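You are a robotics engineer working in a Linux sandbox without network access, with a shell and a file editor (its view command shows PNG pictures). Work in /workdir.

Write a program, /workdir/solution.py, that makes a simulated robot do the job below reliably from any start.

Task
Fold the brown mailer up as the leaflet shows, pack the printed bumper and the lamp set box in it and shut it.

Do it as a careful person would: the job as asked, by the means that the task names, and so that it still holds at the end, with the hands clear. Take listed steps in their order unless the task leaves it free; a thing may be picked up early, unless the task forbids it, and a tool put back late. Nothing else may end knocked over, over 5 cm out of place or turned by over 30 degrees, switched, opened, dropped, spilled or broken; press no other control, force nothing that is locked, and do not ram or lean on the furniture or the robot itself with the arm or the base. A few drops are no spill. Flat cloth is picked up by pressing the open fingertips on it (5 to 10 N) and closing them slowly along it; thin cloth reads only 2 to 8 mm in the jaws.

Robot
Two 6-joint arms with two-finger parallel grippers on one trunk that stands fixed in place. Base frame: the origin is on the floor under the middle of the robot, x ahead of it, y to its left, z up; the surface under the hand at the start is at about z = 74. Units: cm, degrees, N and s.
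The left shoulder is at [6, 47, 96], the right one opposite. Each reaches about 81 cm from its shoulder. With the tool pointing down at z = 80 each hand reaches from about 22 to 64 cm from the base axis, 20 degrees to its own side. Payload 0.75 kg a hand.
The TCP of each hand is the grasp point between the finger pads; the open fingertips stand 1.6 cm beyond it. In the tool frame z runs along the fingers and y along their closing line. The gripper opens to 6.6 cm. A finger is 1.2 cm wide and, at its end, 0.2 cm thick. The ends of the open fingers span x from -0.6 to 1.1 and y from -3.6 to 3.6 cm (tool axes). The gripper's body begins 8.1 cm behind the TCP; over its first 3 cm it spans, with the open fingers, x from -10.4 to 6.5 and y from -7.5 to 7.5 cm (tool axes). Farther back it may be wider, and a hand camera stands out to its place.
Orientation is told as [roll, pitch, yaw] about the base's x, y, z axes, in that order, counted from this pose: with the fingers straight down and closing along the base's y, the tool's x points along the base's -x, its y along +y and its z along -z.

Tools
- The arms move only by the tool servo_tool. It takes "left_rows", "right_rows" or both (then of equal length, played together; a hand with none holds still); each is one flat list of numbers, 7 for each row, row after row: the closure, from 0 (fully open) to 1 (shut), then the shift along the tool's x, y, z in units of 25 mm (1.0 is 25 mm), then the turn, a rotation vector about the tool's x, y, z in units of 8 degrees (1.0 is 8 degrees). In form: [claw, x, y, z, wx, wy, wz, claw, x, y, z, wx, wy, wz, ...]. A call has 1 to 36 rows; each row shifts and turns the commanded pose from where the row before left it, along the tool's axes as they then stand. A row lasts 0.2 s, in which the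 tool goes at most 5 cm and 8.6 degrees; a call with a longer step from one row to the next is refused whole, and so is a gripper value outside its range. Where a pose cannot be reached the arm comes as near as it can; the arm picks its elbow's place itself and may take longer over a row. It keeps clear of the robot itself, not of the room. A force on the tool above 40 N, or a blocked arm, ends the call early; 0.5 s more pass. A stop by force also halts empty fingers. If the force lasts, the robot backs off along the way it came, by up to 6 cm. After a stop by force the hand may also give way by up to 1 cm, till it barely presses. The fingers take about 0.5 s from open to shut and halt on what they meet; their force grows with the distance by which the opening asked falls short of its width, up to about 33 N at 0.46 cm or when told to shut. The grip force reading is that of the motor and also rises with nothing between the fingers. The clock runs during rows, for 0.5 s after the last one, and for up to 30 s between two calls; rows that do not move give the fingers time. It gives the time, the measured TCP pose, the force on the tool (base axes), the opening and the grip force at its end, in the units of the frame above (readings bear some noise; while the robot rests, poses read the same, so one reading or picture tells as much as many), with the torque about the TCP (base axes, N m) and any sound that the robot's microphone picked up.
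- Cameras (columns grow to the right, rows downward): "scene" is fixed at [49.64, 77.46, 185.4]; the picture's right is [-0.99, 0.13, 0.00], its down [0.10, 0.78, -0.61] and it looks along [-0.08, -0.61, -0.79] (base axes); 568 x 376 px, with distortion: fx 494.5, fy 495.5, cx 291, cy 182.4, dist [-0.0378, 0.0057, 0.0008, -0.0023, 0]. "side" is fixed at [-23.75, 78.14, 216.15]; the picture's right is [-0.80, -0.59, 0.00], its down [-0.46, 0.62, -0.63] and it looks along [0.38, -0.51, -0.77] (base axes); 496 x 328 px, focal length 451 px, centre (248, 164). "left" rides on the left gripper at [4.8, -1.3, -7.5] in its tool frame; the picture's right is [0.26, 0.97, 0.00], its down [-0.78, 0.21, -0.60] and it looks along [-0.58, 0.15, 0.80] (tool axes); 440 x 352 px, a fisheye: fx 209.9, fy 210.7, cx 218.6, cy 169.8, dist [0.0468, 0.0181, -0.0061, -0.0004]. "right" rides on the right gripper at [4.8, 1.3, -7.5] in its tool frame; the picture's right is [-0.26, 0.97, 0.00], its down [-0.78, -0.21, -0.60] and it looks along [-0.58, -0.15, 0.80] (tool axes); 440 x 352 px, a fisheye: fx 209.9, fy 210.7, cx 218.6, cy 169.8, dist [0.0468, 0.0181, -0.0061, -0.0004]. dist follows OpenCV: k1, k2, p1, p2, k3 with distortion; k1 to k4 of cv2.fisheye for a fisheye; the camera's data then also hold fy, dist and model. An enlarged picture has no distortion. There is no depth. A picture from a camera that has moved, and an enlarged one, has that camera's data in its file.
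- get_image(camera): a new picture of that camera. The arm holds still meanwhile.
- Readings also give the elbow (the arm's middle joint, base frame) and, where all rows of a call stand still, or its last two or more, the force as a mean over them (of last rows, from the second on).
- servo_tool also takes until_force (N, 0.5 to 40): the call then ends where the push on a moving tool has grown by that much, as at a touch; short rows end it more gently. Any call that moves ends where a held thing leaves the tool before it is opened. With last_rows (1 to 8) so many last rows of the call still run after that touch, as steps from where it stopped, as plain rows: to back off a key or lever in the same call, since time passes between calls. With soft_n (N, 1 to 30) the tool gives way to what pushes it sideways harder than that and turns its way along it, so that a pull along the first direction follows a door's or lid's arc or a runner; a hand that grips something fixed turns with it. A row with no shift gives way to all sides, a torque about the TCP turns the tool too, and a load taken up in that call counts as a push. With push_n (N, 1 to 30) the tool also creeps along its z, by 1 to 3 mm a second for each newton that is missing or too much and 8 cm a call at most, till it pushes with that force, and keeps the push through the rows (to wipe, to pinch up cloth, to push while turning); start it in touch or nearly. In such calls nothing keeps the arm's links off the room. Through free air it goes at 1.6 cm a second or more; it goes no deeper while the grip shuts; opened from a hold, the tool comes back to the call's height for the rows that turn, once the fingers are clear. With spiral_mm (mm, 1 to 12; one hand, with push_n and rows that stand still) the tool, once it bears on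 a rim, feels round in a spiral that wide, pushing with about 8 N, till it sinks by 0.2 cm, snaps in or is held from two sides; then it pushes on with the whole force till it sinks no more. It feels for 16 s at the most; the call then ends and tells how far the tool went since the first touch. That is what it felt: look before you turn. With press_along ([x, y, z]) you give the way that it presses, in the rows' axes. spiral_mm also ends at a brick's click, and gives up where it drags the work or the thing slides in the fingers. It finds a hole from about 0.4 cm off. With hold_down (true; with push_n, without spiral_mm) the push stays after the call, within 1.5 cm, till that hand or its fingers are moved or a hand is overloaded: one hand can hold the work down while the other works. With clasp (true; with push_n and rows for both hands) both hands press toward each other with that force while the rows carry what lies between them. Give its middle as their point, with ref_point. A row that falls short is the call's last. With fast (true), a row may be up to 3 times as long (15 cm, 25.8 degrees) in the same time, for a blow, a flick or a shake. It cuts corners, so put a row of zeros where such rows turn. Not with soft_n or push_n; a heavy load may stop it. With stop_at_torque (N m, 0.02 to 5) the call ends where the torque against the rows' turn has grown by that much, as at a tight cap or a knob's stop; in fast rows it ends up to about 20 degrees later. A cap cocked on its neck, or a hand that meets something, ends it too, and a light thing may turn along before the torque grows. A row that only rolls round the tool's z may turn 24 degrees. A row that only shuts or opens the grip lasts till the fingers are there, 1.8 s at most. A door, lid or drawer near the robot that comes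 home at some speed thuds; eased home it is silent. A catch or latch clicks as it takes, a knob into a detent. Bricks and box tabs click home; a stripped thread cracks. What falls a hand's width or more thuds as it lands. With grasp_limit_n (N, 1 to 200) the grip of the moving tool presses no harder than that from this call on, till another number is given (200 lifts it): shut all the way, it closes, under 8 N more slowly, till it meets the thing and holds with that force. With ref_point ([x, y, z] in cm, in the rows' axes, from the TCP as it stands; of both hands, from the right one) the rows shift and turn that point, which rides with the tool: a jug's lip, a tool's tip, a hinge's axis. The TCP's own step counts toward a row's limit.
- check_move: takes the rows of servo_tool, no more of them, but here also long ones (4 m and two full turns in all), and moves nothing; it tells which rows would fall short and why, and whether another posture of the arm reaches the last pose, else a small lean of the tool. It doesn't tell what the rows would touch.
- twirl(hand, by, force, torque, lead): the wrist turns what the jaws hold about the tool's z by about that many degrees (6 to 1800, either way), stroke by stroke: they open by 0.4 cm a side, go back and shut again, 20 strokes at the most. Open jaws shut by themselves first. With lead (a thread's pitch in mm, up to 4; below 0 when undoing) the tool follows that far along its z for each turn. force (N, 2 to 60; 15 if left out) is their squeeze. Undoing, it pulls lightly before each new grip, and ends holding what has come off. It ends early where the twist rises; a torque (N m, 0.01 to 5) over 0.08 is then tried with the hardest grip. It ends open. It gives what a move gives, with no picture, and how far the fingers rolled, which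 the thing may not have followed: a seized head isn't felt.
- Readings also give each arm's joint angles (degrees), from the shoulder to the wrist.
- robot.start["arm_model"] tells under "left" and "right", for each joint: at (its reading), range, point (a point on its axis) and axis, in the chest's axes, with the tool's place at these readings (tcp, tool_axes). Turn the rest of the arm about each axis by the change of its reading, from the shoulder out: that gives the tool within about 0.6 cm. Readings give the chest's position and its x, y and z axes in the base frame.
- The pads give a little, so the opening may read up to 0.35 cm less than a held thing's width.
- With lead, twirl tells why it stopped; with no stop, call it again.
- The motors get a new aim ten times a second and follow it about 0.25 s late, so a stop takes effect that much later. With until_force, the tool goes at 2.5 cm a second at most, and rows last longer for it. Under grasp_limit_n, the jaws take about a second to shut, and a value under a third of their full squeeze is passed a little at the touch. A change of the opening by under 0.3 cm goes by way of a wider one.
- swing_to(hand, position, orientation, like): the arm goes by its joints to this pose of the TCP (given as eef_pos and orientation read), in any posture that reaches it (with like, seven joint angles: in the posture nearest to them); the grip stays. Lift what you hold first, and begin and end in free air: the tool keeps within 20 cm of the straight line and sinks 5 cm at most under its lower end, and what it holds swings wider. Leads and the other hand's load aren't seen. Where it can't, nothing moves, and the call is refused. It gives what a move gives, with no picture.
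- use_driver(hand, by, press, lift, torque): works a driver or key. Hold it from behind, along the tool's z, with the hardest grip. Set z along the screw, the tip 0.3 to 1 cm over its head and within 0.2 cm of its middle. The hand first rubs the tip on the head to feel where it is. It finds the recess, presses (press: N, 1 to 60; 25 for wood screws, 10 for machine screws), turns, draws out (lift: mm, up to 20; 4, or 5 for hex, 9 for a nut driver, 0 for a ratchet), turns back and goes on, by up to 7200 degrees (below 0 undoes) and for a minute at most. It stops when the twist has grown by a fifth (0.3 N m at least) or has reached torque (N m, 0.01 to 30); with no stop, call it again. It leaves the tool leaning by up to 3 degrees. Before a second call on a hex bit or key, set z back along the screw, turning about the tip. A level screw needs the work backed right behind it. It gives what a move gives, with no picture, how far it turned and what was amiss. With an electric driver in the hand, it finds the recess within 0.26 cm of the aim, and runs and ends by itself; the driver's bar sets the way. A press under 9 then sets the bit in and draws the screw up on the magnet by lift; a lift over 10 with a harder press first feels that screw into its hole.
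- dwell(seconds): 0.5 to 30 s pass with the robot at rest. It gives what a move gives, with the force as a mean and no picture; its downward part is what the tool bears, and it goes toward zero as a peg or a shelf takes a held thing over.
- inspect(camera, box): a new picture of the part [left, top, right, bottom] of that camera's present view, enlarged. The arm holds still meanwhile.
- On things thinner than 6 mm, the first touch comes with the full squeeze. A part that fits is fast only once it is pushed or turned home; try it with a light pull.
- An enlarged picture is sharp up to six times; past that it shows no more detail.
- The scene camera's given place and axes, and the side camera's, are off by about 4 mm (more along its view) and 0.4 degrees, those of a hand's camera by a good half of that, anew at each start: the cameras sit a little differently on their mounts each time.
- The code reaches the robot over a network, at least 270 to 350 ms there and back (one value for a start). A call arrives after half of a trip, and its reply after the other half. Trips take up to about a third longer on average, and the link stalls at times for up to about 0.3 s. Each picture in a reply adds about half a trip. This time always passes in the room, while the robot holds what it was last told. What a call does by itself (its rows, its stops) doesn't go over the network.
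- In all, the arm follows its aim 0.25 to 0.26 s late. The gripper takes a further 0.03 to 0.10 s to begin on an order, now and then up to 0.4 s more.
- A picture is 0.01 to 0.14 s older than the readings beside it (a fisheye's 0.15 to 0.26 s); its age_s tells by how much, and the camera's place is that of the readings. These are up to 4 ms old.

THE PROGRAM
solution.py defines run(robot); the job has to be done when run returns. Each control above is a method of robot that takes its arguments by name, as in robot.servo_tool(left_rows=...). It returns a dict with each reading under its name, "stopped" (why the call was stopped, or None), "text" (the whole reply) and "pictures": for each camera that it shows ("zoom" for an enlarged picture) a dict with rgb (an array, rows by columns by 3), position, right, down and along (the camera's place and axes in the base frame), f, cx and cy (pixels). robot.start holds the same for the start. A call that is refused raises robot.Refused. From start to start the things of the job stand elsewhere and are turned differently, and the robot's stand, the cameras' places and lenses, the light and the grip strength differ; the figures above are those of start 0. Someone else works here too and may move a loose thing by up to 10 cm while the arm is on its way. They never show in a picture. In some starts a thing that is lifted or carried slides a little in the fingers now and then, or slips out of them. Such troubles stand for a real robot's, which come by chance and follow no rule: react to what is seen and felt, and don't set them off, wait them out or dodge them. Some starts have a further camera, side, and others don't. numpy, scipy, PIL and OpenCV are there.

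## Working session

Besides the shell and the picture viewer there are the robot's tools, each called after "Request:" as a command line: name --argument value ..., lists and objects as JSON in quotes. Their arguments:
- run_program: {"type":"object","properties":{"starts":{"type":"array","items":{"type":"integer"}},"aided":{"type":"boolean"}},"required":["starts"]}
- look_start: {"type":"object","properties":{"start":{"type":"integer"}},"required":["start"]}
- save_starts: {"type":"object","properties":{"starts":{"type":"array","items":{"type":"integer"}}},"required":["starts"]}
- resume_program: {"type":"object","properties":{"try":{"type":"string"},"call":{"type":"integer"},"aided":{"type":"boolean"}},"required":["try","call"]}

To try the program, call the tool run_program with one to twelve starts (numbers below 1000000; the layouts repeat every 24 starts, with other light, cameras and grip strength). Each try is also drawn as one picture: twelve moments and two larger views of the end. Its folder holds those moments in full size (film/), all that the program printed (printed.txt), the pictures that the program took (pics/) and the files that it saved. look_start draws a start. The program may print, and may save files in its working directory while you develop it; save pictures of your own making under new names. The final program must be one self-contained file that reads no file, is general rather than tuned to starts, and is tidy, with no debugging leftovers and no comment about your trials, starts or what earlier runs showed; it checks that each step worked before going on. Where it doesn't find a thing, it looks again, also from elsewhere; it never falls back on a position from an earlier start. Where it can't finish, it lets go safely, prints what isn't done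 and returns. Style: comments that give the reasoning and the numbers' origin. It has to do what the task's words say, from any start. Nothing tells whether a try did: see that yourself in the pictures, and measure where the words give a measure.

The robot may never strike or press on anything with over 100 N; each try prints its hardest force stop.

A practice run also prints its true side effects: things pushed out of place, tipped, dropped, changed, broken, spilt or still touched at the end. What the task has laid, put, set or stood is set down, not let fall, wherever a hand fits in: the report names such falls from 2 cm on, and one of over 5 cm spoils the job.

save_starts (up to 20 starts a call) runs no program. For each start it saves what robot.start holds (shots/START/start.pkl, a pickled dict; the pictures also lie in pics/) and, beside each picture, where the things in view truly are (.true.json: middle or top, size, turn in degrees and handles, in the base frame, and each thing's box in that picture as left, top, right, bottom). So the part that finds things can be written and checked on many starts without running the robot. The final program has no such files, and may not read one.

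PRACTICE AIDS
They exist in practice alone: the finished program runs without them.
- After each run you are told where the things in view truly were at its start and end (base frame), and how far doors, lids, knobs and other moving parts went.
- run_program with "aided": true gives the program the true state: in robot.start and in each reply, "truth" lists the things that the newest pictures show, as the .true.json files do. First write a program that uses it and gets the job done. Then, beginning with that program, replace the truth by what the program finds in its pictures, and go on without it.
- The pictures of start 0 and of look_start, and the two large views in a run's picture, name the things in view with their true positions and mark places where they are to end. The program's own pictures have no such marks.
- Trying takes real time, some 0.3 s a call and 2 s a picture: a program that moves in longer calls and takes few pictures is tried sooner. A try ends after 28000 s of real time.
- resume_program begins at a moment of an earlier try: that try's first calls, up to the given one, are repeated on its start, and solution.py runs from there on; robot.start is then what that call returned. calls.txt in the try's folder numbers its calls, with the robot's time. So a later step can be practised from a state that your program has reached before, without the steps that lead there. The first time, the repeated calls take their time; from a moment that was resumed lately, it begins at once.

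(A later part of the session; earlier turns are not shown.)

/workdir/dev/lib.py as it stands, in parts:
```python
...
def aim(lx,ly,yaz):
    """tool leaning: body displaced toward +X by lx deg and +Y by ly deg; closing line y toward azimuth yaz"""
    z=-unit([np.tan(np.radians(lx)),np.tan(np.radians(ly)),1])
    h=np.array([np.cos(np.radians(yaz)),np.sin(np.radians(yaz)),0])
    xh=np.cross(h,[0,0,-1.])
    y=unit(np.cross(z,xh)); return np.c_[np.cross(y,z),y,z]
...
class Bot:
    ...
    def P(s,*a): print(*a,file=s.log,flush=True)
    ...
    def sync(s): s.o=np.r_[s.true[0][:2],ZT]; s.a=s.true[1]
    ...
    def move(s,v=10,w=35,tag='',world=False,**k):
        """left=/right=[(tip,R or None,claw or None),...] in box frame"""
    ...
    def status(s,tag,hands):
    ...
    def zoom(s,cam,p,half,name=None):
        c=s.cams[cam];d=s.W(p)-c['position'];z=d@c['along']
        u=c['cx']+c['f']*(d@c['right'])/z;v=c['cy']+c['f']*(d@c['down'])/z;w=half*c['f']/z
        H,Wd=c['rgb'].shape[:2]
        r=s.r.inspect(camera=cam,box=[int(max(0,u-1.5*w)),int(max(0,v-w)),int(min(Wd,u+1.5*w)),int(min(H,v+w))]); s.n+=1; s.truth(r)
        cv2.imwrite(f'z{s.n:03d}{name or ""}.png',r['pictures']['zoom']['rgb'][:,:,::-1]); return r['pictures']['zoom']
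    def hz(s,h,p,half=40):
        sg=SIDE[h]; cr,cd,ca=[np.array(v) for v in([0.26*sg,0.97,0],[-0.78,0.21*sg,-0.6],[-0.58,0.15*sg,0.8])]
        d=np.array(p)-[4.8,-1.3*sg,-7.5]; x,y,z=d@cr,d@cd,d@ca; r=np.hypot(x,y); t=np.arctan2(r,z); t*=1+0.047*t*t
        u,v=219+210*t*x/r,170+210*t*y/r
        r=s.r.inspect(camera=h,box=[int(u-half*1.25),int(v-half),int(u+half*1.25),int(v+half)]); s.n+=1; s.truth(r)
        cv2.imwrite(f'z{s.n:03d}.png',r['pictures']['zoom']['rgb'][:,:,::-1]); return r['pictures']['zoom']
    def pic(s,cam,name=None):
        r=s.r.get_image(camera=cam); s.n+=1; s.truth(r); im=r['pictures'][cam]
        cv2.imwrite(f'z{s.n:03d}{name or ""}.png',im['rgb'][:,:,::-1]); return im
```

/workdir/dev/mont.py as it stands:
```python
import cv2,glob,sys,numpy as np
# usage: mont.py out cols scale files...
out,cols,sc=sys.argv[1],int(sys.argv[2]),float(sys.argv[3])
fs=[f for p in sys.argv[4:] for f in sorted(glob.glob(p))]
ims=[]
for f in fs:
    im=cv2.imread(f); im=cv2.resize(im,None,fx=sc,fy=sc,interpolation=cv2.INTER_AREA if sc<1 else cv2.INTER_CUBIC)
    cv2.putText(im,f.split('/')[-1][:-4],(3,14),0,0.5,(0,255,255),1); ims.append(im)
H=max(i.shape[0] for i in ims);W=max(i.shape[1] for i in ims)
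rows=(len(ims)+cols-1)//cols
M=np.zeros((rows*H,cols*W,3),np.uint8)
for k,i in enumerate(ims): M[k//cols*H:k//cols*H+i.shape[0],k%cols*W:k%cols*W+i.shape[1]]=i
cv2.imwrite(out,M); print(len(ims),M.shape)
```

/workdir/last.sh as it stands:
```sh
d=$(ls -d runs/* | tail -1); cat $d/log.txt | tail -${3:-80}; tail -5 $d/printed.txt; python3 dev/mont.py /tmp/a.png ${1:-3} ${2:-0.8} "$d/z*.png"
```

Request:
run_program --starts '[0]' --aided true

```text
start 0: the program ran to its end; ended at 30 s after 21 calls; force stops 1, the hardest at 40 N; side effects: mailer front is still touched; picture: runs/017_start0/film.png
truly, at the start (base frame, cm): brown mailer middle [40.6, -0.1, 74.1], turned -122.0 degrees; printed bumper middle [41.0, 29.3, 74.8], turned 50.0 degrees; brown mailer inside top [40.9, -0.3, 74.3], turned -122.0 degrees; lamp set box middle [45.5, -32.8, 74.9], turned -176.0 degrees; brown mailer right back ear middle [41.6, -13.4, 74.1], turned to 0.0 degrees (shut 90.0, open 0.0); brown mailer right wall top middle [32.7, -12.8, 74.1], turned to -0.0 degrees (shut 90.0, open 0.0); brown mailer right inner wall middle [31.0, -15.5, 74.1], turned to -0.0 degrees (shut 90.0, open 0.0); brown mailer right outer wall middle [34.4, -10.0, 74.1], turned to -0.0 degrees (shut 90.0, open 0.0); brown mailer right lid wing middle [49.0, -16.8, 74.1], turned to 0.0 degrees (shut 90.0, open 0.0); brown mailer right front ear middle [28.2, -5.0, 74.1], turned to -0.0 degrees (shut 90.0, open 0.0); brown mailer back wall middle [47.4, -4.3, 74.1], turned to -0.0 degrees (shut 90.0, open 0.0); brown mailer lid middle [54.1, -8.5, 74.1], turned to -0.0 degrees (shut 90.0, open 0.0); brown mailer left front ear middle [39.5, 13.2, 74.1], turned to -0.0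 degrees (shut 90.0, open 0.0); brown mailer front wall middle [33.8, 4.2, 74.1], turned to 0.0 degrees (shut 90.0, open 0.0); brown mailer tuck flap middle [60.5, -12.4, 74.1], turned to -0.0 degrees (shut 90.0, open 0.0); brown mailer left outer wall middle [46.8, 9.9, 74.1], turned to -0.0 degrees (shut 90.0, open 0.0)
truly, at the end (base frame, cm): brown mailer middle [41.5, -0.8, 74.2], turned -122.0 degrees; printed bumper middle [41.0, 29.3, 74.8], turned 50.0 degrees; brown mailer inside top [41.9, -1.0, 74.3], turned -122.0 degrees; lamp set box middle [45.5, -32.8, 74.9], turned -176.0 degrees; brown mailer front wall middle [34.7, 3.5, 74.1], turned to 0.0 degrees (shut 90.0, open 0.0); brown mailer left front ear middle [40.5, 12.5, 74.2], turned to 0.0 degrees (shut 90.0, open 0.0); brown mailer left outer wall middle [47.8, 9.1, 74.2], turned to 0.0 degrees (shut 90.0, open 0.0); brown mailer right front ear middle [29.1, -5.7, 74.2], turned to 0.0 degrees (shut 90.0, open 0.0); brown mailer left wall top middle [49.5, 11.9, 74.2], turned to -0.0 degrees (shut 90.0, open 0.0); brown mailer right outer wall middle [35.3, -10.7, 74.2], turned to 0.0 degrees (shut 90.0, open 0.0); brown mailer back wall middle [48.3, -5.1, 74.2], turned to -0.0 degrees (shut 90.0, open 0.0); brown mailer left inner wall middle [51.2, 14.5, 74.2], turned to -0.0 degrees (shut 90.0, open 0.0); brown mailer left back ear middle [53.9, 4.1, 74.2], turned to 0.0 degrees (shut 90.0, open 0.0); brown mailer right wall top middle [33.5, -13.5, 74.2], turned to 0.0 degrees (shut 90.0, open 0.0); brown mailer right back ear middle [42.5, -14.1, 74.2], turned to 0.0 degrees (shut 90.0, open 0.0); brown mailer right inner wall middle [31.9, -16.1, 74.2], turned to 0.0 degrees (shut 90.0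, open 0.0)
truly, parts that move: brown mailer right back ear turns from 90 (shut) to 0 (open) degrees: 0 at the start, 0 to 0 on the way, 0 at the end; brown mailer right wall top turns from 90 (shut) to 0 (open) degrees: -0 at the start, -0 to -0 on the way, 0 at the end; brown mailer right inner wall turns from 90 (shut) to 0 (open) degrees: -0 at the start, -0 to -0 on the way, 0 at the end; brown mailer right outer wall turns from 90 (shut) to 0 (open) degrees: -0 at the start, -0 to -0 on the way, 0 at the end; brown mailer right lid wing turns from 90 (shut) to 0 (open) degrees: 0 at the start, 0 to 0 on the way, 0 at the end; brown mailer right front ear turns from 90 (shut) to 0 (open) degrees: -0 at the start, -0 to -0 on the way, 0 at the end; brown mailer back wall turns from 90 (shut) to 0 (open) degrees: -0 at the start, -0 to -0 on the way, -0 at the end; brown mailer lid turns from 90 (shut) to 0 (open) degrees: -0 at the start, -0 to -0 on the way, -0 at the end
```

```bash
cd /workdir; sh last.sh 5 0.6
```

```text
1 app |l [-8.04, 2.86, 11.73] e[-0.04, -0.14, -0.27] 0.2d F[-16, 6, 1] w6.6 |box [0.0, 0.0] 0 t0 
2 land |l [-8.23, 3.04, 1.27] e[-0.22, 0.04, -0.43] 0.6d F[-1, 1, 4] w6.6 |box [0.0, 0.0] 0 t0 
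3 land |l [-8.23, 3.04, 0.33] e[-0.22, 0.04, 0.33] 0.6d F[-7, 3, 17] w6.6 |box [0.0, 0.0] 0 t0 
    F 0.0 0.5
5 press |l [-8.24, 3.0, 0.33] e[-0.23, -0.0, 1.43] 0.8d F[3, -2, 4] w6.6 |box [0.0, 0.0] 0 t0 
   STOP stopped in row 4 (left hand): the force on the tool passed its limit at 40 N (the readings are from after the stop); the commanded pose is now the measured one []
6 close |l [-8.22, 3.03, 0.35] e[0.01, 0.03, 0.02] 0.1d F[-6, 2, -1] w4.7 |box [0.6, -0.1] 0 t0 
    F -0.0 0.0
8 rot0 |l [-7.63, 2.78, 0.26] e[0.39, -0.22, 1.17] 1.0d F[-21, 7, 16] w4.7 |box [1.1, -0.1] 0 t0 
    F 0.0 0.0
10 rot3 |l [-7.54, 2.71, 0.46] e[0.47, -0.29, 1.22] 1.0d F[-18, 5, 14] w4.6 |box [1.2, -0.2] 0 t0 
    F 0.0 0.1
12 rot6 |l [-7.51, 2.66, 0.56] e[0.49, -0.34, 1.16] 1.6d F[-20, 6, 16] w4.6 |box [1.2, -0.2] 0 t0 
    F 0.0 0.0
14 rot10 |l [-7.48, 2.59, 0.77] e[0.48, -0.41, 1.16] 1.5d F[-20, 6, 14] w4.6 |box [1.2, -0.2] 0 t0 
    F 0.0 0.2
16 rot15 |l [-7.42, 2.53, 1.03] e[0.49, -0.47, 1.17] 1.3d F[-19, 6, 14] w4.6 |box [1.2, -0.2] 0 t0 
    F 0.0 0.1
18 rot22 |l [-7.33, 2.47, 1.38] e[0.46, -0.53, 1.17] 1.7d F[-21, 5, 13] w4.7 |box [1.2, -0.2] 0 t0 
    F 0.0 0.1
   WARN rot30 left 60.6 [ 50.  65.  15.   7.  95. -72.] [ 51.  79.  43.  10. 114. -70.]
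20 rot30 |l [-7.28, 2.53, 1.66] e[0.33, -0.47, 1.08] 4.5d F[-6, -1, 12] w4.7 |box [1.1, -0.1] 0 t0 
    F 0.0 0.2
9 (422, 1320, 3)
```

View /tmp/a.png

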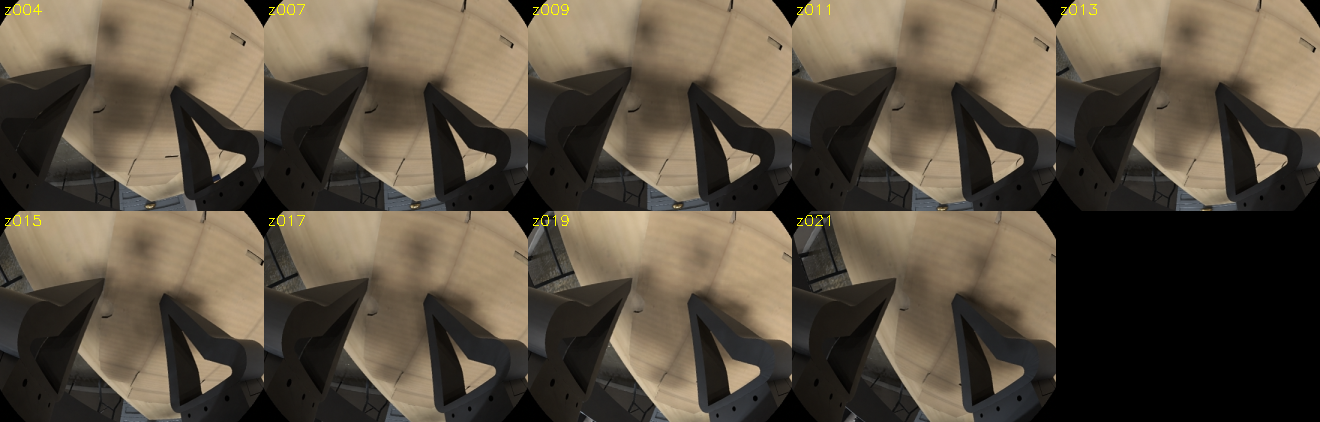

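```bash
cd /workdir; ls; cat dev/lib.py
```

```text
dev
last.sh
mk.sh
pics
runs
shots
solution.py
start0
import numpy as np, cv2, pickle, time
from scipy.spatial.transform import Rotation as Rot
R0=np.diag([-1.,1,-1]); TIP=np.array([0.25,0,1.6]); ZT=74.0
def ori(o): return Rot.from_euler('xyz',o,degrees=True).as_matrix()@R0
def rz(a): return Rot.from_euler('z',a,degrees=True).as_matrix()
def unit(v): v=np.asarray(v,float); return v/np.linalg.norm(v)
def aim(lx,ly,yaz):
    """tool leaning: body displaced toward +X by lx deg and +Y by ly deg; closing line y toward azimuth yaz"""
    z=-unit([np.tan(np.radians(lx)),np.tan(np.radians(ly)),1])
    h=np.array([np.cos(np.radians(yaz)),np.sin(np.radians(yaz)),0])
    xh=np.cross(h,[0,0,-1.])
    y=unit(np.cross(z,xh)); return np.c_[np.cross(y,z),y,z]
PLAY=np.array([0.22,1.15,0.5,0.3,0.35,0.3])
SHORT={'front wall':'F','back wall':'B','lid':'lid','tuck flap':'tuck'}
for s_ in('left','right'):
    for a_,b_ in(('front ear','fe'),('back ear','be'),('outer wall','o'),('wall top','t'),('inner wall','i'),('lid wing','w')): SHORT[s_+' '+a_]=s_[0].upper()+b_
class Bot:
    def __init__(s,robot,state=None):
        s.r=robot; s.last=robot.start; s.log=open('log.txt','a'); s.ang={}; s.n=0
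        s.cmd={h:s.read(h) for h in('left','right')}; s.claw={h:1-robot.start[h+'_width']/6.6 for h in s.cmd}
        s.claw={h:float(np.clip(c,0,1)) for h,c in s.claw.items()}
        s.real=dict(s.cmd); s.fr={h:np.zeros(6) for h in s.cmd}; s.comp=True
        s.cams={k:v for k,v in robot.start.get('pictures',{}).items()}
        s.o=np.array([35,0,ZT]); s.a=0; s.truth(robot.start); s.lax=False
    def P(s,*a): print(*a,file=s.log,flush=True)
    def truth(s,r):
        tr=r.get('truth',[])
        if isinstance(tr,dict): tr=tr['things']
        s.things={t['name']:t for t in tr}
        for t in tr:
            n=t['name'].replace('brown mailer ','')
            if n in SHORT: s.ang[SHORT[n]]=round(t['now'],1) if abs(t['now'])<10 else round(t['now'])
            if t['name']=='brown mailer': s.true=(np.array(t['centre']),t['yaw']+90,t['tilt'])
    def sync(s): s.o=np.r_[s.true[0][:2],ZT]; s.a=s.true[1]
    def read(s,h):
        R=ori(s.last[h+'_orientation']); return np.array(s.last[h+'_eef_pos'])+R@TIP,R
    def W(s,p): return s.o+rz(s.a)@np.asarray(p,float)
    def B(s,p): return rz(-s.a)@(np.asarray(p,float)-s.o)
    def move(s,v=10,w=35,tag='',world=False,**k):
        """left=/right=[(tip,R or None,claw or None),...] in box frame"""
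        paths={h:k.pop(h) for h in('left','right') if h in k}
        n=max(len(p) for p in paths.values()); seq={h:[] for h in paths}; cur={h:(*s.cmd[h],s.claw[h]) for h in paths}
        for i in range(n):
            tg={};m=1
            for h,p in paths.items():
                q=list(p[min(i,len(p)-1)])+[None,None]; c=cur[h]
                tg[h]=(c[0] if q[0] is None else np.asarray(q[0],float) if world else s.W(q[0]),c[1] if q[1] is None else q[1] if world else rz(s.a)@q[1],c[2] if q[2] is None else q[2])
                m=max(m,np.linalg.norm(tg[h][0]-c[0])/(v*0.2),np.degrees(Rot.from_matrix(c[1].T@tg[h][1]).magnitude())/(w*0.2),abs(tg[h][2]-c[2])*2.5)
            m=int(np.ceil(m-1e-6))
            for h in paths:
                c,t=cur[h],tg[h]; rv=Rot.from_matrix(c[1].T@t[1]).as_rotvec()
                for j in range(1,m+1): seq[h].append((c[0]+(t[0]-c[0])*j/m,c[1]@Rot.from_rotvec(rv*j/m).as_matrix(),c[2]+(t[2]-c[2])*j/m))
                cur[h]=t
        N=len(next(iter(seq.values())))
        for h in paths:
            Q=[ik(h,p,R) for p,R,c in seq[h]]; q=np.array([x[0] for x in Q]); d=max(x[1] for x in Q)
            if d>60 or abs(q[:,5]).max()>168 or abs(q[:,3]).max()>168 or q[:,1].max()>68 or q[:,4].min()<4 or q[:,4].max()>124: s.P('   WARN',tag,h,round(d,1),q.min(0).round(),q.max(0).round())
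        out={h:[] for h in paths}; qp={h:ik(h,*s.cmd[h])[0] for h in paths}; prev=dict(s.real)
        for i in range(N):
            nx={}; m=1
            for h in paths:
                p,R,c=seq[h][i]; q=ik(h,p,R)[0]
                s.fr[h]=np.clip(s.fr[h]+(q-qp[h])/0.08,-1,1); qp[h]=q
                nx[h]=fk(h,q+s.fr[h]*PLAY+[0,-0.2,0,0,0,0]) if s.comp else (p,R)
                m=max(m,np.linalg.norm(nx[h][0]-prev[h][0])/4.6,np.degrees(Rot.from_matrix(prev[h][1].T@nx[h][1]).magnitude())/8.4)
            m=int(np.ceil(m))
            for h in paths:
                c,t=prev[h],nx[h]; rv=Rot.from_matrix(c[1].T@t[1]).as_rotvec()
                for j in range(1,m+1): out[h].append((c[0]+(t[0]-c[0])*j/m,c[1]@Rot.from_rotvec(rv*j/m).as_matrix(),seq[h][i]))
                prev[h]=t
        N=len(next(iter(out.values())))
        for a in range(0,N,36):
            args={}
            for h in paths:
                p,R=s.real[h]; rows=[]
                for pn,Rn,d in out[h][a:a+36]:
                    rows+=[d[2],*(R.T@((pn-Rn@TIP)-(p-R@TIP))/2.5),*(np.degrees(Rot.from_matrix(R.T@Rn).as_rotvec())/8)]; p,R=pn,Rn
                args[h+'_rows']=[float(x) for x in rows]; s.real[h]=(p,R); s.cmd[h]=d[:2]; s.claw[h]=d[2]
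            r=s.r.servo_tool(**args,**k); s.last=r; s.n+=1; s.truth(r)
            s.status(tag,paths)
            with open('J.pkl','ab') as f_:
                for h in paths: pickle.dump((s.n,tag,h,ik(h,*s.real[h])[0],ik(h,*s.read(h))[0],r[h+'_contact_force'],r[h+'_torque']),f_)
            if r['stopped'] or 'short' in r['text']:
                s.P('   STOP',r['stopped'],[l for l in r['text'].split('\n') if 'short' in l])
                if not r['stopped'] and not s.lax: raise SystemExit
                if 1:
                    for h in s.cmd: s.real[h]=s.cmd[h]=s.read(h); s.fr[h]*=0
                    break
        return r
    def check(s,h,wps):
        p,R=s.real[h]; rows=[]
        for pn,Rn in wps:
            rows+=[s.claw[h],*(R.T@((pn-Rn@TIP)-(p-R@TIP))/2.5),*(np.degrees(Rot.from_matrix(R.T@Rn).as_rotvec())/8)]; p,R=np.asarray(pn,float),Rn
        return s.r.check_move(**{h+'_rows':[float(x) for x in rows]})['text']
    def status(s,tag,hands):
        r=s.last; t=f"{s.n} {tag}"
        for h in hands:
            p,R=s.read(h)
            t+=f" |{h[0]} {np.round(s.B(p),2).tolist()} e{np.round(rz(-s.a)@(p-s.cmd[h][0]),2).tolist()} {np.degrees(Rot.from_matrix(R.T@s.cmd[h][1]).magnitude()):.1f}d F{np.round(rz(-s.a)@r[h+'_contact_force']).astype(int).tolist()} w{r[h+'_width']:.1f}"
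        if hasattr(s,'true'): t+=f" |box {np.round(s.B(s.true[0]),1)[:2].tolist()} {s.true[1]-s.a:.0f} t{s.true[2]} "+' '.join(f'{k}{v}' for k,v in sorted(s.ang.items()) if abs(v)>0.9)
        for l in r['text'].split('\n'):
            if 'sound' in l or 'click' in l: t+=' ['+l+']'
        s.P(t)
    def zoom(s,cam,p,half,name=None):
        c=s.cams[cam];d=s.W(p)-c['position'];z=d@c['along']
        u=c['cx']+c['f']*(d@c['right'])/z;v=c['cy']+c['f']*(d@c['down'])/z;w=half*c['f']/z
        H,Wd=c['rgb'].shape[:2]
        r=s.r.inspect(camera=cam,box=[int(max(0,u-1.5*w)),int(max(0,v-w)),int(min(Wd,u+1.5*w)),int(min(H,v+w))]); s.n+=1; s.truth(r)
        cv2.imwrite(f'z{s.n:03d}{name or ""}.png',r['pictures']['zoom']['rgb'][:,:,::-1]); return r['pictures']['zoom']
    def hz(s,h,p,half=40):
        sg=SIDE[h]; cr,cd,ca=[np.array(v) for v in([0.26*sg,0.97,0],[-0.78,0.21*sg,-0.6],[-0.58,0.15*sg,0.8])]
        d=np.array(p)-[4.8,-1.3*sg,-7.5]; x,y,z=d@cr,d@cd,d@ca; r=np.hypot(x,y); t=np.arctan2(r,z); t*=1+0.047*t*t
        u,v=219+210*t*x/r,170+210*t*y/r
        r=s.r.inspect(camera=h,box=[int(u-half*1.25),int(v-half),int(u+half*1.25),int(v+half)]); s.n+=1; s.truth(r)
        cv2.imwrite(f'z{s.n:03d}.png',r['pictures']['zoom']['rgb'][:,:,::-1]); return r['pictures']['zoom']
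    def pic(s,cam,name=None):
        r=s.r.get_image(camera=cam); s.n+=1; s.truth(r); im=r['pictures'][cam]
        cv2.imwrite(f'z{s.n:03d}{name or ""}.png',im['rgb'][:,:,::-1]); return im
```

```bash
cd /workdir; cat dev/kin.py; cat dev/e1.py; cat mk.sh last.sh; ls runs dev start0/pics
```

```text
SIDE={'left':1,'right':-1}
def ik(h,tip,R):
    """joint angles q1,q2,q4,q5,q6,q7 and wrist distance"""
    sg=SIDE[h]; w=tip-R@TIP-19.97*R[:,2]-np.array([6,47*sg,96.])
    az=np.arctan2(w[1],w[0]); d=np.linalg.norm(w); L1,L2=30.59,30.0
    el=np.arctan2(np.hypot(w[0],w[1]),w[2]); dd=min(d,L1+L2-1e-3)
    up=el-np.arccos((L1**2+dd**2-L2**2)/(2*L1*dd)); fo=el+np.arccos((L2**2+dd**2-L1**2)/(2*L2*dd))
    F=Rot.from_euler('ZY',[az,fo]).as_matrix(); q=Rot.from_matrix(F.T@R).as_euler('ZYZ',degrees=True)
    q2=np.degrees(up)-11.31
    return np.array([-sg*np.degrees(az),q2,np.degrees(fo)-q2,-sg*q[0],q[1],-sg*q[2]]),d
def links(h,tip,R):
    q,d=ik(h,tip,R); sg=SIDE[h]; S=np.array([6,47*sg,96.]); az=np.radians(-sg*q[0]); up=np.radians(q[1]+11.31)
    return S,S+30.59*np.array([np.sin(up)*np.cos(az),np.sin(up)*np.sin(az),np.cos(up)]),tip-R@TIP-19.97*R[:,2]
def fk(h,q):
    sg=SIDE[h]; az,up,fo=np.radians([-sg*q[0],q[1]+11.31,q[1]+q[2]])
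    r=30.59*np.sin(up)+30*np.sin(fo); w=np.array([6+r*np.cos(az),47*sg+r*np.sin(az),96+30.59*np.cos(up)+30*np.cos(fo)])
    R=Rot.from_euler('ZY',[az,fo]).as_matrix()@Rot.from_euler('ZYZ',[-sg*q[3],q[4],-sg*q[5]],degrees=True).as_matrix()
    return w+19.97*R[:,2]+R@TIP,R
def run(robot):
    b=Bot(robot); b.sync()
    RL=aim(-3.5,0,0)
    b.move(left=[((-8,3,12),RL,0)],v=20,tag='app')
    def look(): b.pic('left'); b.P('    F',b.ang['F'],b.last['left_grasp_force']); return b.ang['F']>4
    y=RL[:,1]; o=3.3*y
    b.move(left=[(o+(-11.3,3,1.5),)],v=6,tag='land')
    b.move(left=[(o+(-11.3,3,-0.2),)],v=1.5,tag='land'); look()
    b.move(left=[(o+(-11.3,3,-1.3),)],v=1.5,tag='press')
    b.move(left=[(None,None,0.3),(None,),(None,),(None,),(None,)],grasp_limit_n=20,tag='close'); look()
    A=np.array(o+(-11.3,3,-1.3))+3.0*y
    for a in(0,3,6,10,15,22,30):
        R=aim(a,0,0)
        b.move(left=[(A-3.0*R[:,1],R)],v=1,w=8,tag=f'rot{a}'); look()
cat dev/lib.py dev/kin.py "$@" > solution.py
d=$(ls -d runs/* | tail -1); cat $d/log.txt | tail -${3:-80}; tail -5 $d/printed.txt; python3 dev/mont.py /tmp/a.png ${1:-3} ${2:-0.8} "$d/z*.png"
dev:
e1.py
e2.py
e3.py
kin.py
lib.py
mont.py
p1.py
p2.py

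runs:
003_start7
004_start13
005_start13
006_start13
007_start7
008_start7
009_start1
010_start0
011_start1
011_start2
012_start0
013_start0
014_start0
015_start0
016_start0
017_start0

start0/pics:
000_left.json
000_left.png
000_right.json
000_right.png
000_scene.json
000_scene.png
000_side.json
000_side.png
```

View /workdir/start0/pics/000_scene.png

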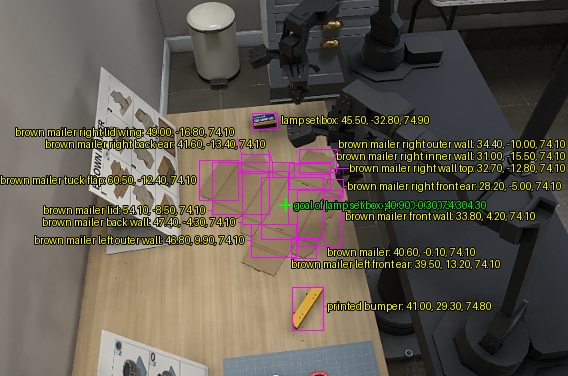

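```bash
cd /workdir; python3 -c "
import json
d=json.load(open('shots/0/pics/000_scene.true.json'))
print(d.keys())
for t in d['things']: print({k:v for k,v in t.items() if k!='box'})
"; ls shots/0/pics; cat runs/017_start0/log.txt; ls runs/017_start0 runs/017_start0/film; ls pics
```

```text
dict_keys(['time_s', 'things'])
{'name': 'brown mailer', 'centre': [40.6, -0.1, 74.1], 'size': [17.6, 10.3, 0.3], 'yaw': -122.0, 'tilt': 0, 'foot_top_z': [74.0, 74.3]}
{'name': 'printed bumper', 'centre': [41.0, 29.3, 74.8], 'size': [11.6, 2.4, 1.7], 'yaw': 50.0, 'tilt': 0, 'foot_top_z': [74.0, 75.7]}
{'name': 'brown mailer inside', 'top': [40.9, -0.3, 74.3], 'size': [13.2, 7.6], 'yaw': -122.0}
{'name': 'lamp set box', 'centre': [45.5, -32.8, 74.9], 'size': [7.0, 4.2, 1.8], 'yaw': -176.0, 'tilt': 0, 'foot_top_z': [74.0, 75.8]}
{'name': 'brown mailer right back ear', 'centre': [41.6, -13.4, 74.1], 'handles': [[40.4, -14.6, 74.1]], 'moves': 'turns', 'axis': [-0.85, 0.53, 0.0], 'pivot': [43.0, -11.6, 74.1], 'now': 0.0, 'shut_open': [90.0, 0.0]}
{'name': 'brown mailer right wall top', 'centre': [32.7, -12.8, 74.1], 'moves': 'turns', 'axis': [-0.85, 0.53, 0.0], 'pivot': [32.9, -12.5, 74.1], 'now': -0.0, 'shut_open': [90.0, 0.0]}
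{'name': 'brown mailer right inner wall', 'centre': [31.0, -15.5, 74.1], 'handles': [[29.9, -17.2, 74.1]], 'moves': 'turns', 'axis': [-0.85, 0.53, 0.0], 'pivot': [32.5, -13.1, 74.1], 'now': -0.0, 'shut_open': [90.0, 0.0]}
{'name': 'brown mailer right outer wall', 'centre': [34.4, -10.0, 74.1], 'moves': 'turns', 'axis': [-0.85, 0.53, 0.0], 'pivot': [35.9, -7.6, 74.1], 'now': -0.0, 'shut_open': [90.0, 0.0]}
{'name': 'brown mailer right lid wing', 'centre': [49.0, -16.8, 74.1], 'handles': [[48.8, -19.0, 74.1]], 'moves': 'turns', 'axis': [-0.85, 0.53, 0.0], 'pivot': [49.9, -14.9, 74.1], 'now': 0.0, 'shut_open': [90.0, 0.0]}
{'name': 'brown mailer right front ear', 'centre': [28.2, -5.0, 74.1], 'handles': [[27.6, -6.7, 74.1]], 'moves': 'turns', 'axis': [-0.85, 0.53, 0.0], 'pivot': [29.2, -3.0, 74.1], 'now': -0.0, 'shut_open': [90.0, 0.0]}
{'name': 'brown mailer back wall', 'centre': [47.4, -4.3, 74.1], 'moves': 'turns', 'axis': [-0.53, -0.85, 0.0], 'pivot': [44.9, -2.8, 74.1], 'now': -0.0, 'shut_open': [90.0, 0.0]}
{'name': 'brown mailer lid', 'centre': [54.1, -8.5, 74.1], 'moves': 'turns', 'axis': [-0.53, -0.85, 0.0], 'pivot': [49.9, -5.8, 74.1], 'now': -0.0, 'shut_open': [90.0, 0.0]}
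{'name': 'brown mailer left front ear', 'centre': [39.5, 13.2, 74.1], 'handles': [[40.7, 14.5, 74.1]], 'moves': 'turns', 'axis': [0.85, -0.53, 0.0], 'pivot': [38.1, 11.4, 74.1], 'now': -0.0, 'shut_open': [90.0, 0.0]}
{'name': 'brown mailer front wall', 'centre': [33.8, 4.2, 74.1], 'moves': 'turns', 'axis': [0.53, 0.85, 0.0], 'pivot': [36.2, 2.7, 74.1], 'now': 0.0, 'shut_open': [90.0, 0.0]}
{'name': 'brown mailer tuck flap', 'centre': [60.5, -12.4, 74.1], 'handles': [[62.0, -13.4, 74.1]], 'moves': 'turns', 'axis': [-0.53, -0.85, 0.0], 'pivot': [58.3, -11.1, 74.1], 'now': -0.0, 'shut_open': [90.0, 0.0]}
{'name': 'brown mailer left outer wall', 'centre': [46.8, 9.9, 74.1], 'moves': 'turns', 'axis': [0.85, -0.53, 0.0], 'pivot': [45.2, 7.4, 74.1], 'now': -0.0, 'shut_open': [90.0, 0.0]}
000_left.json
000_left.png
000_left.true.json
000_right.json
000_right.png
000_right.true.json
000_scene.json
000_scene.png
000_scene.true.json
000_side.json
000_side.png
000_side.true.json
1 app |l [-8.04, 2.86, 11.73] e[-0.04, -0.14, -0.27] 0.2d F[-16, 6, 1] w6.6 |box [0.0, 0.0] 0 t0 
2 land |l [-8.23, 3.04, 1.27] e[-0.22, 0.04, -0.43] 0.6d F[-1, 1, 4] w6.6 |box [0.0, 0.0] 0 t0 
3 land |l [-8.23, 3.04, 0.33] e[-0.22, 0.04, 0.33] 0.6d F[-7, 3, 17] w6.6 |box [0.0, 0.0] 0 t0 
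    F 0.0 0.5
5 press |l [-8.24, 3.0, 0.33] e[-0.23, -0.0, 1.43] 0.8d F[3, -2, 4] w6.6 |box [0.0, 0.0] 0 t0 
   STOP stopped in row 4 (left hand): the force on the tool passed its limit at 40 N (the readings are from after the stop); the commanded pose is now the measured one []
6 close |l [-8.22, 3.03, 0.35] e[0.01, 0.03, 0.02] 0.1d F[-6, 2, -1] w4.7 |box [0.6, -0.1] 0 t0 
    F -0.0 0.0
8 rot0 |l [-7.63, 2.78, 0.26] e[0.39, -0.22, 1.17] 1.0d F[-21, 7, 16] w4.7 |box [1.1, -0.1] 0 t0 
    F 0.0 0.0
10 rot3 |l [-7.54, 2.71, 0.46] e[0.47, -0.29, 1.22] 1.0d F[-18, 5, 14] w4.6 |box [1.2, -0.2] 0 t0 
    F 0.0 0.1
12 rot6 |l [-7.51, 2.66, 0.56] e[0.49, -0.34, 1.16] 1.6d F[-20, 6, 16] w4.6 |box [1.2, -0.2] 0 t0 
    F 0.0 0.0
14 rot10 |l [-7.48, 2.59, 0.77] e[0.48, -0.41, 1.16] 1.5d F[-20, 6, 14] w4.6 |box [1.2, -0.2] 0 t0 
    F 0.0 0.2
16 rot15 |l [-7.42, 2.53, 1.03] e[0.49, -0.47, 1.17] 1.3d F[-19, 6, 14] w4.6 |box [1.2, -0.2] 0 t0 
    F 0.0 0.1
18 rot22 |l [-7.33, 2.47, 1.38] e[0.46, -0.53, 1.17] 1.7d F[-21, 5, 13] w4.7 |box [1.2, -0.2] 0 t0 
    F 0.0 0.1
   WARN rot30 left 60.6 [ 50.  65.  15.   7.  95. -72.] [ 51.  79.  43.  10. 114. -70.]
20 rot30 |l [-7.28, 2.53, 1.66] e[0.33, -0.47, 1.08] 4.5d F[-6, -1, 12] w4.7 |box [1.1, -0.1] 0 t0 
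    F 0.0 0.2
runs/017_start0:
J.pkl
calls.txt
film
film.png
log.txt
pics
printed.txt
solution.py
z004.png
z007.png
z009.png
z011.png
z013.png
z015.png
z017.png
z019.png
z021.png

runs/017_start0/film:
00_0s.png
01_0s.png
02_7s.png
03_7s.png
04_14s.png
05_14s.png
06_21s.png
07_21s.png
08_27s.png
09_27s.png
10_30s.png
11_30s.png
```

```bash
cd /workdir; cat > dev/e1.py <<'E'
def run(robot):
    b=Bot(robot); b.sync()
    RH=aim(0,-15,90)
    RL=aim(0,8,90)
    y=RL[:,1]
    def L(p): return np.array(p)-3.3*y      # p = outer finger's inner tip
    b.move(right=[((-2,-5,12),RH,1)],left=[(L((2.5,22,10)),RL,0)],v=20,tag='app')
    b.move(right=[((-2,-5,1.2),)],left=[(L((2.5,22,1.2)),)],v=8,tag='down')
    b.move(right=[((-2,-5,0.3),)],left=[(L((2.5,22,0.0)),)],v=1.5,tag='touch')
    r=robot.servo_tool(right_rows=[1,0,0,0,0,0,0]*8,push_n=15,hold_down=True); b.last=r; b.P(r['text']); b.status('hold',['right'])
    b.hz('left',(0.25,3.3,1.6),50)
    b.pic('left')
    for Y in(21.4,20.9,20.4,19.9,19.4,18.9):
        b.move(left=[(L((2.5,Y,-0.1)),)],v=2,tag=f'push{Y}')
    b.hz('left',(0.25,3.3,1.6),50)
    b.pic('left')
    for z in(0.2,0.5,0.8,1.2,1.8,2.5):
        b.move(left=[(L((2.5,18.9-0.1*z,z)),)],v=1.5,tag=f'lift{z}')
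    b.hz('left',(0.25,3.3,1.6),50)
    b.zoom('scene',(0,15,0),12)
E
sh mk.sh dev/e1.py
```

```text
(no output)
```

Request:
run_program --starts '[0]' --aided true

```text
start 0: the program ran to its end; ended at 28 s after 22 calls; force stops 0; side effects: mailer is still touched; mailer left inner is still touched; picture: runs/018_start0/film.png
truly, at the start (base frame, cm): brown mailer middle [40.6, -0.1, 74.1], turned -122.0 degrees; printed bumper middle [41.0, 29.3, 74.8], turned 50.0 degrees; brown mailer inside top [40.9, -0.3, 74.3], turned -122.0 degrees; lamp set box middle [45.5, -32.8, 74.9], turned -176.0 degrees; brown mailer right back ear middle [41.6, -13.4, 74.1], turned to 0.0 degrees (shut 90.0, open 0.0); brown mailer right wall top middle [32.7, -12.8, 74.1], turned to -0.0 degrees (shut 90.0, open 0.0); brown mailer right inner wall middle [31.0, -15.5, 74.1], turned to -0.0 degrees (shut 90.0, open 0.0); brown mailer right outer wall middle [34.4, -10.0, 74.1], turned to -0.0 degrees (shut 90.0, open 0.0); brown mailer right lid wing middle [49.0, -16.8, 74.1], turned to 0.0 degrees (shut 90.0, open 0.0); brown mailer right front ear middle [28.2, -5.0, 74.1], turned to -0.0 degrees (shut 90.0, open 0.0); brown mailer back wall middle [47.4, -4.3, 74.1], turned to -0.0 degrees (shut 90.0, open 0.0); brown mailer lid middle [54.1, -8.5, 74.1], turned to -0.0 degrees (shut 90.0, open 0.0); brown mailer left front ear middle [39.5, 13.2, 74.1], turned to -0.0 degrees (shut 90.0, open 0.0); brown mailer front wall middle [33.8, 4.2, 74.1], turned to 0.0 degrees (shut 90.0, open 0.0); brown mailer tuck flap middle [60.5, -12.4, 74.1], turned to -0.0 degrees (shut 90.0, open 0.0); brown mailer left outer wall middle [46.8, 9.9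, 74.1], turned to -0.0 degrees (shut 90.0, open 0.0)
truly, at the end (base frame, cm): brown mailer middle [40.9, 0.3, 74.1], turned -122.0 degrees; printed bumper middle [41.0, 29.3, 74.8], turned 50.0 degrees; brown mailer inside top [41.2, 0.1, 74.3], turned -122.0 degrees; lamp set box middle [45.5, -32.8, 74.9], turned -176.0 degrees; brown mailer left inner wall middle [50.4, 15.4, 75.6], turned to 13.7 degrees (shut 90.0, open 0.0); brown mailer left wall top middle [48.9, 13.0, 74.2], turned to 13.2 degrees (shut 90.0, open 0.0); brown mailer right outer wall middle [34.6, -9.6, 74.2], turned to 0.0 degrees (shut 90.0, open 0.0); brown mailer left outer wall middle [47.2, 10.3, 74.1], turned to -0.0 degrees (shut 90.0, open 0.0); brown mailer front wall middle [34.1, 4.6, 74.2], turned to 0.1 degrees (shut 90.0, open 0.0); brown mailer right front ear middle [28.5, -4.5, 74.2], turned to 0.0 degrees (shut 90.0, open 0.0); brown mailer left back ear middle [53.3, 5.2, 74.2], turned to 0.0 degrees (shut 90.0, open 0.0); brown mailer right wall top middle [32.9, -12.3, 74.2], turned to -0.0 degrees (shut 90.0, open 0.0); brown mailer right back ear middle [41.8, -13.0, 74.2], turned to 0.0 degrees (shut 90.0, open 0.0); brown mailer back wall middle [47.7, -4.0, 74.2], turned to 0.0 degrees (shut 90.0, open 0.0); brown mailer right inner wall middle [31.2, -15.0, 74.2], turned to -0.0 degrees (shut 90.0, open 0.0); brown mailer left front ear middle [40.0, 13.6, 74.2], turned to 0.0 degrees (shut 90.0, open 0.0)
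truly, parts that move: brown mailer right back ear turns from 90 (shut) to 0 (open) degrees: 0 at the start, 0 to 0 on the way, 0 at the end; brown mailer right wall top turns from 90 (shut) to 0 (open) degrees: -0 at the start, -0 to -0 on the way, -0 at the end; brown mailer right inner wall turns from 90 (shut) to 0 (open) degrees: -0 at the start, -0 to -0 on the way, -0 at the end; brown mailer right outer wall turns from 90 (shut) to 0 (open) degrees: -0 at the start, -0 to -0 on the way, 0 at the end; brown mailer right lid wing turns from 90 (shut) to 0 (open) degrees: 0 at the start, 0 to 0 on the way, 0 at the end; brown mailer right front ear turns from 90 (shut) to 0 (open) degrees: -0 at the start, -0 to -0 on the way, 0 at the end; brown mailer back wall turns from 90 (shut) to 0 (open) degrees: -0 at the start, -0 to -0 on the way, 0 at the end; brown mailer lid turns from 90 (shut) to 0 (open) degrees: -0 at the start, -0 to -0 on the way, -0 at the end
```

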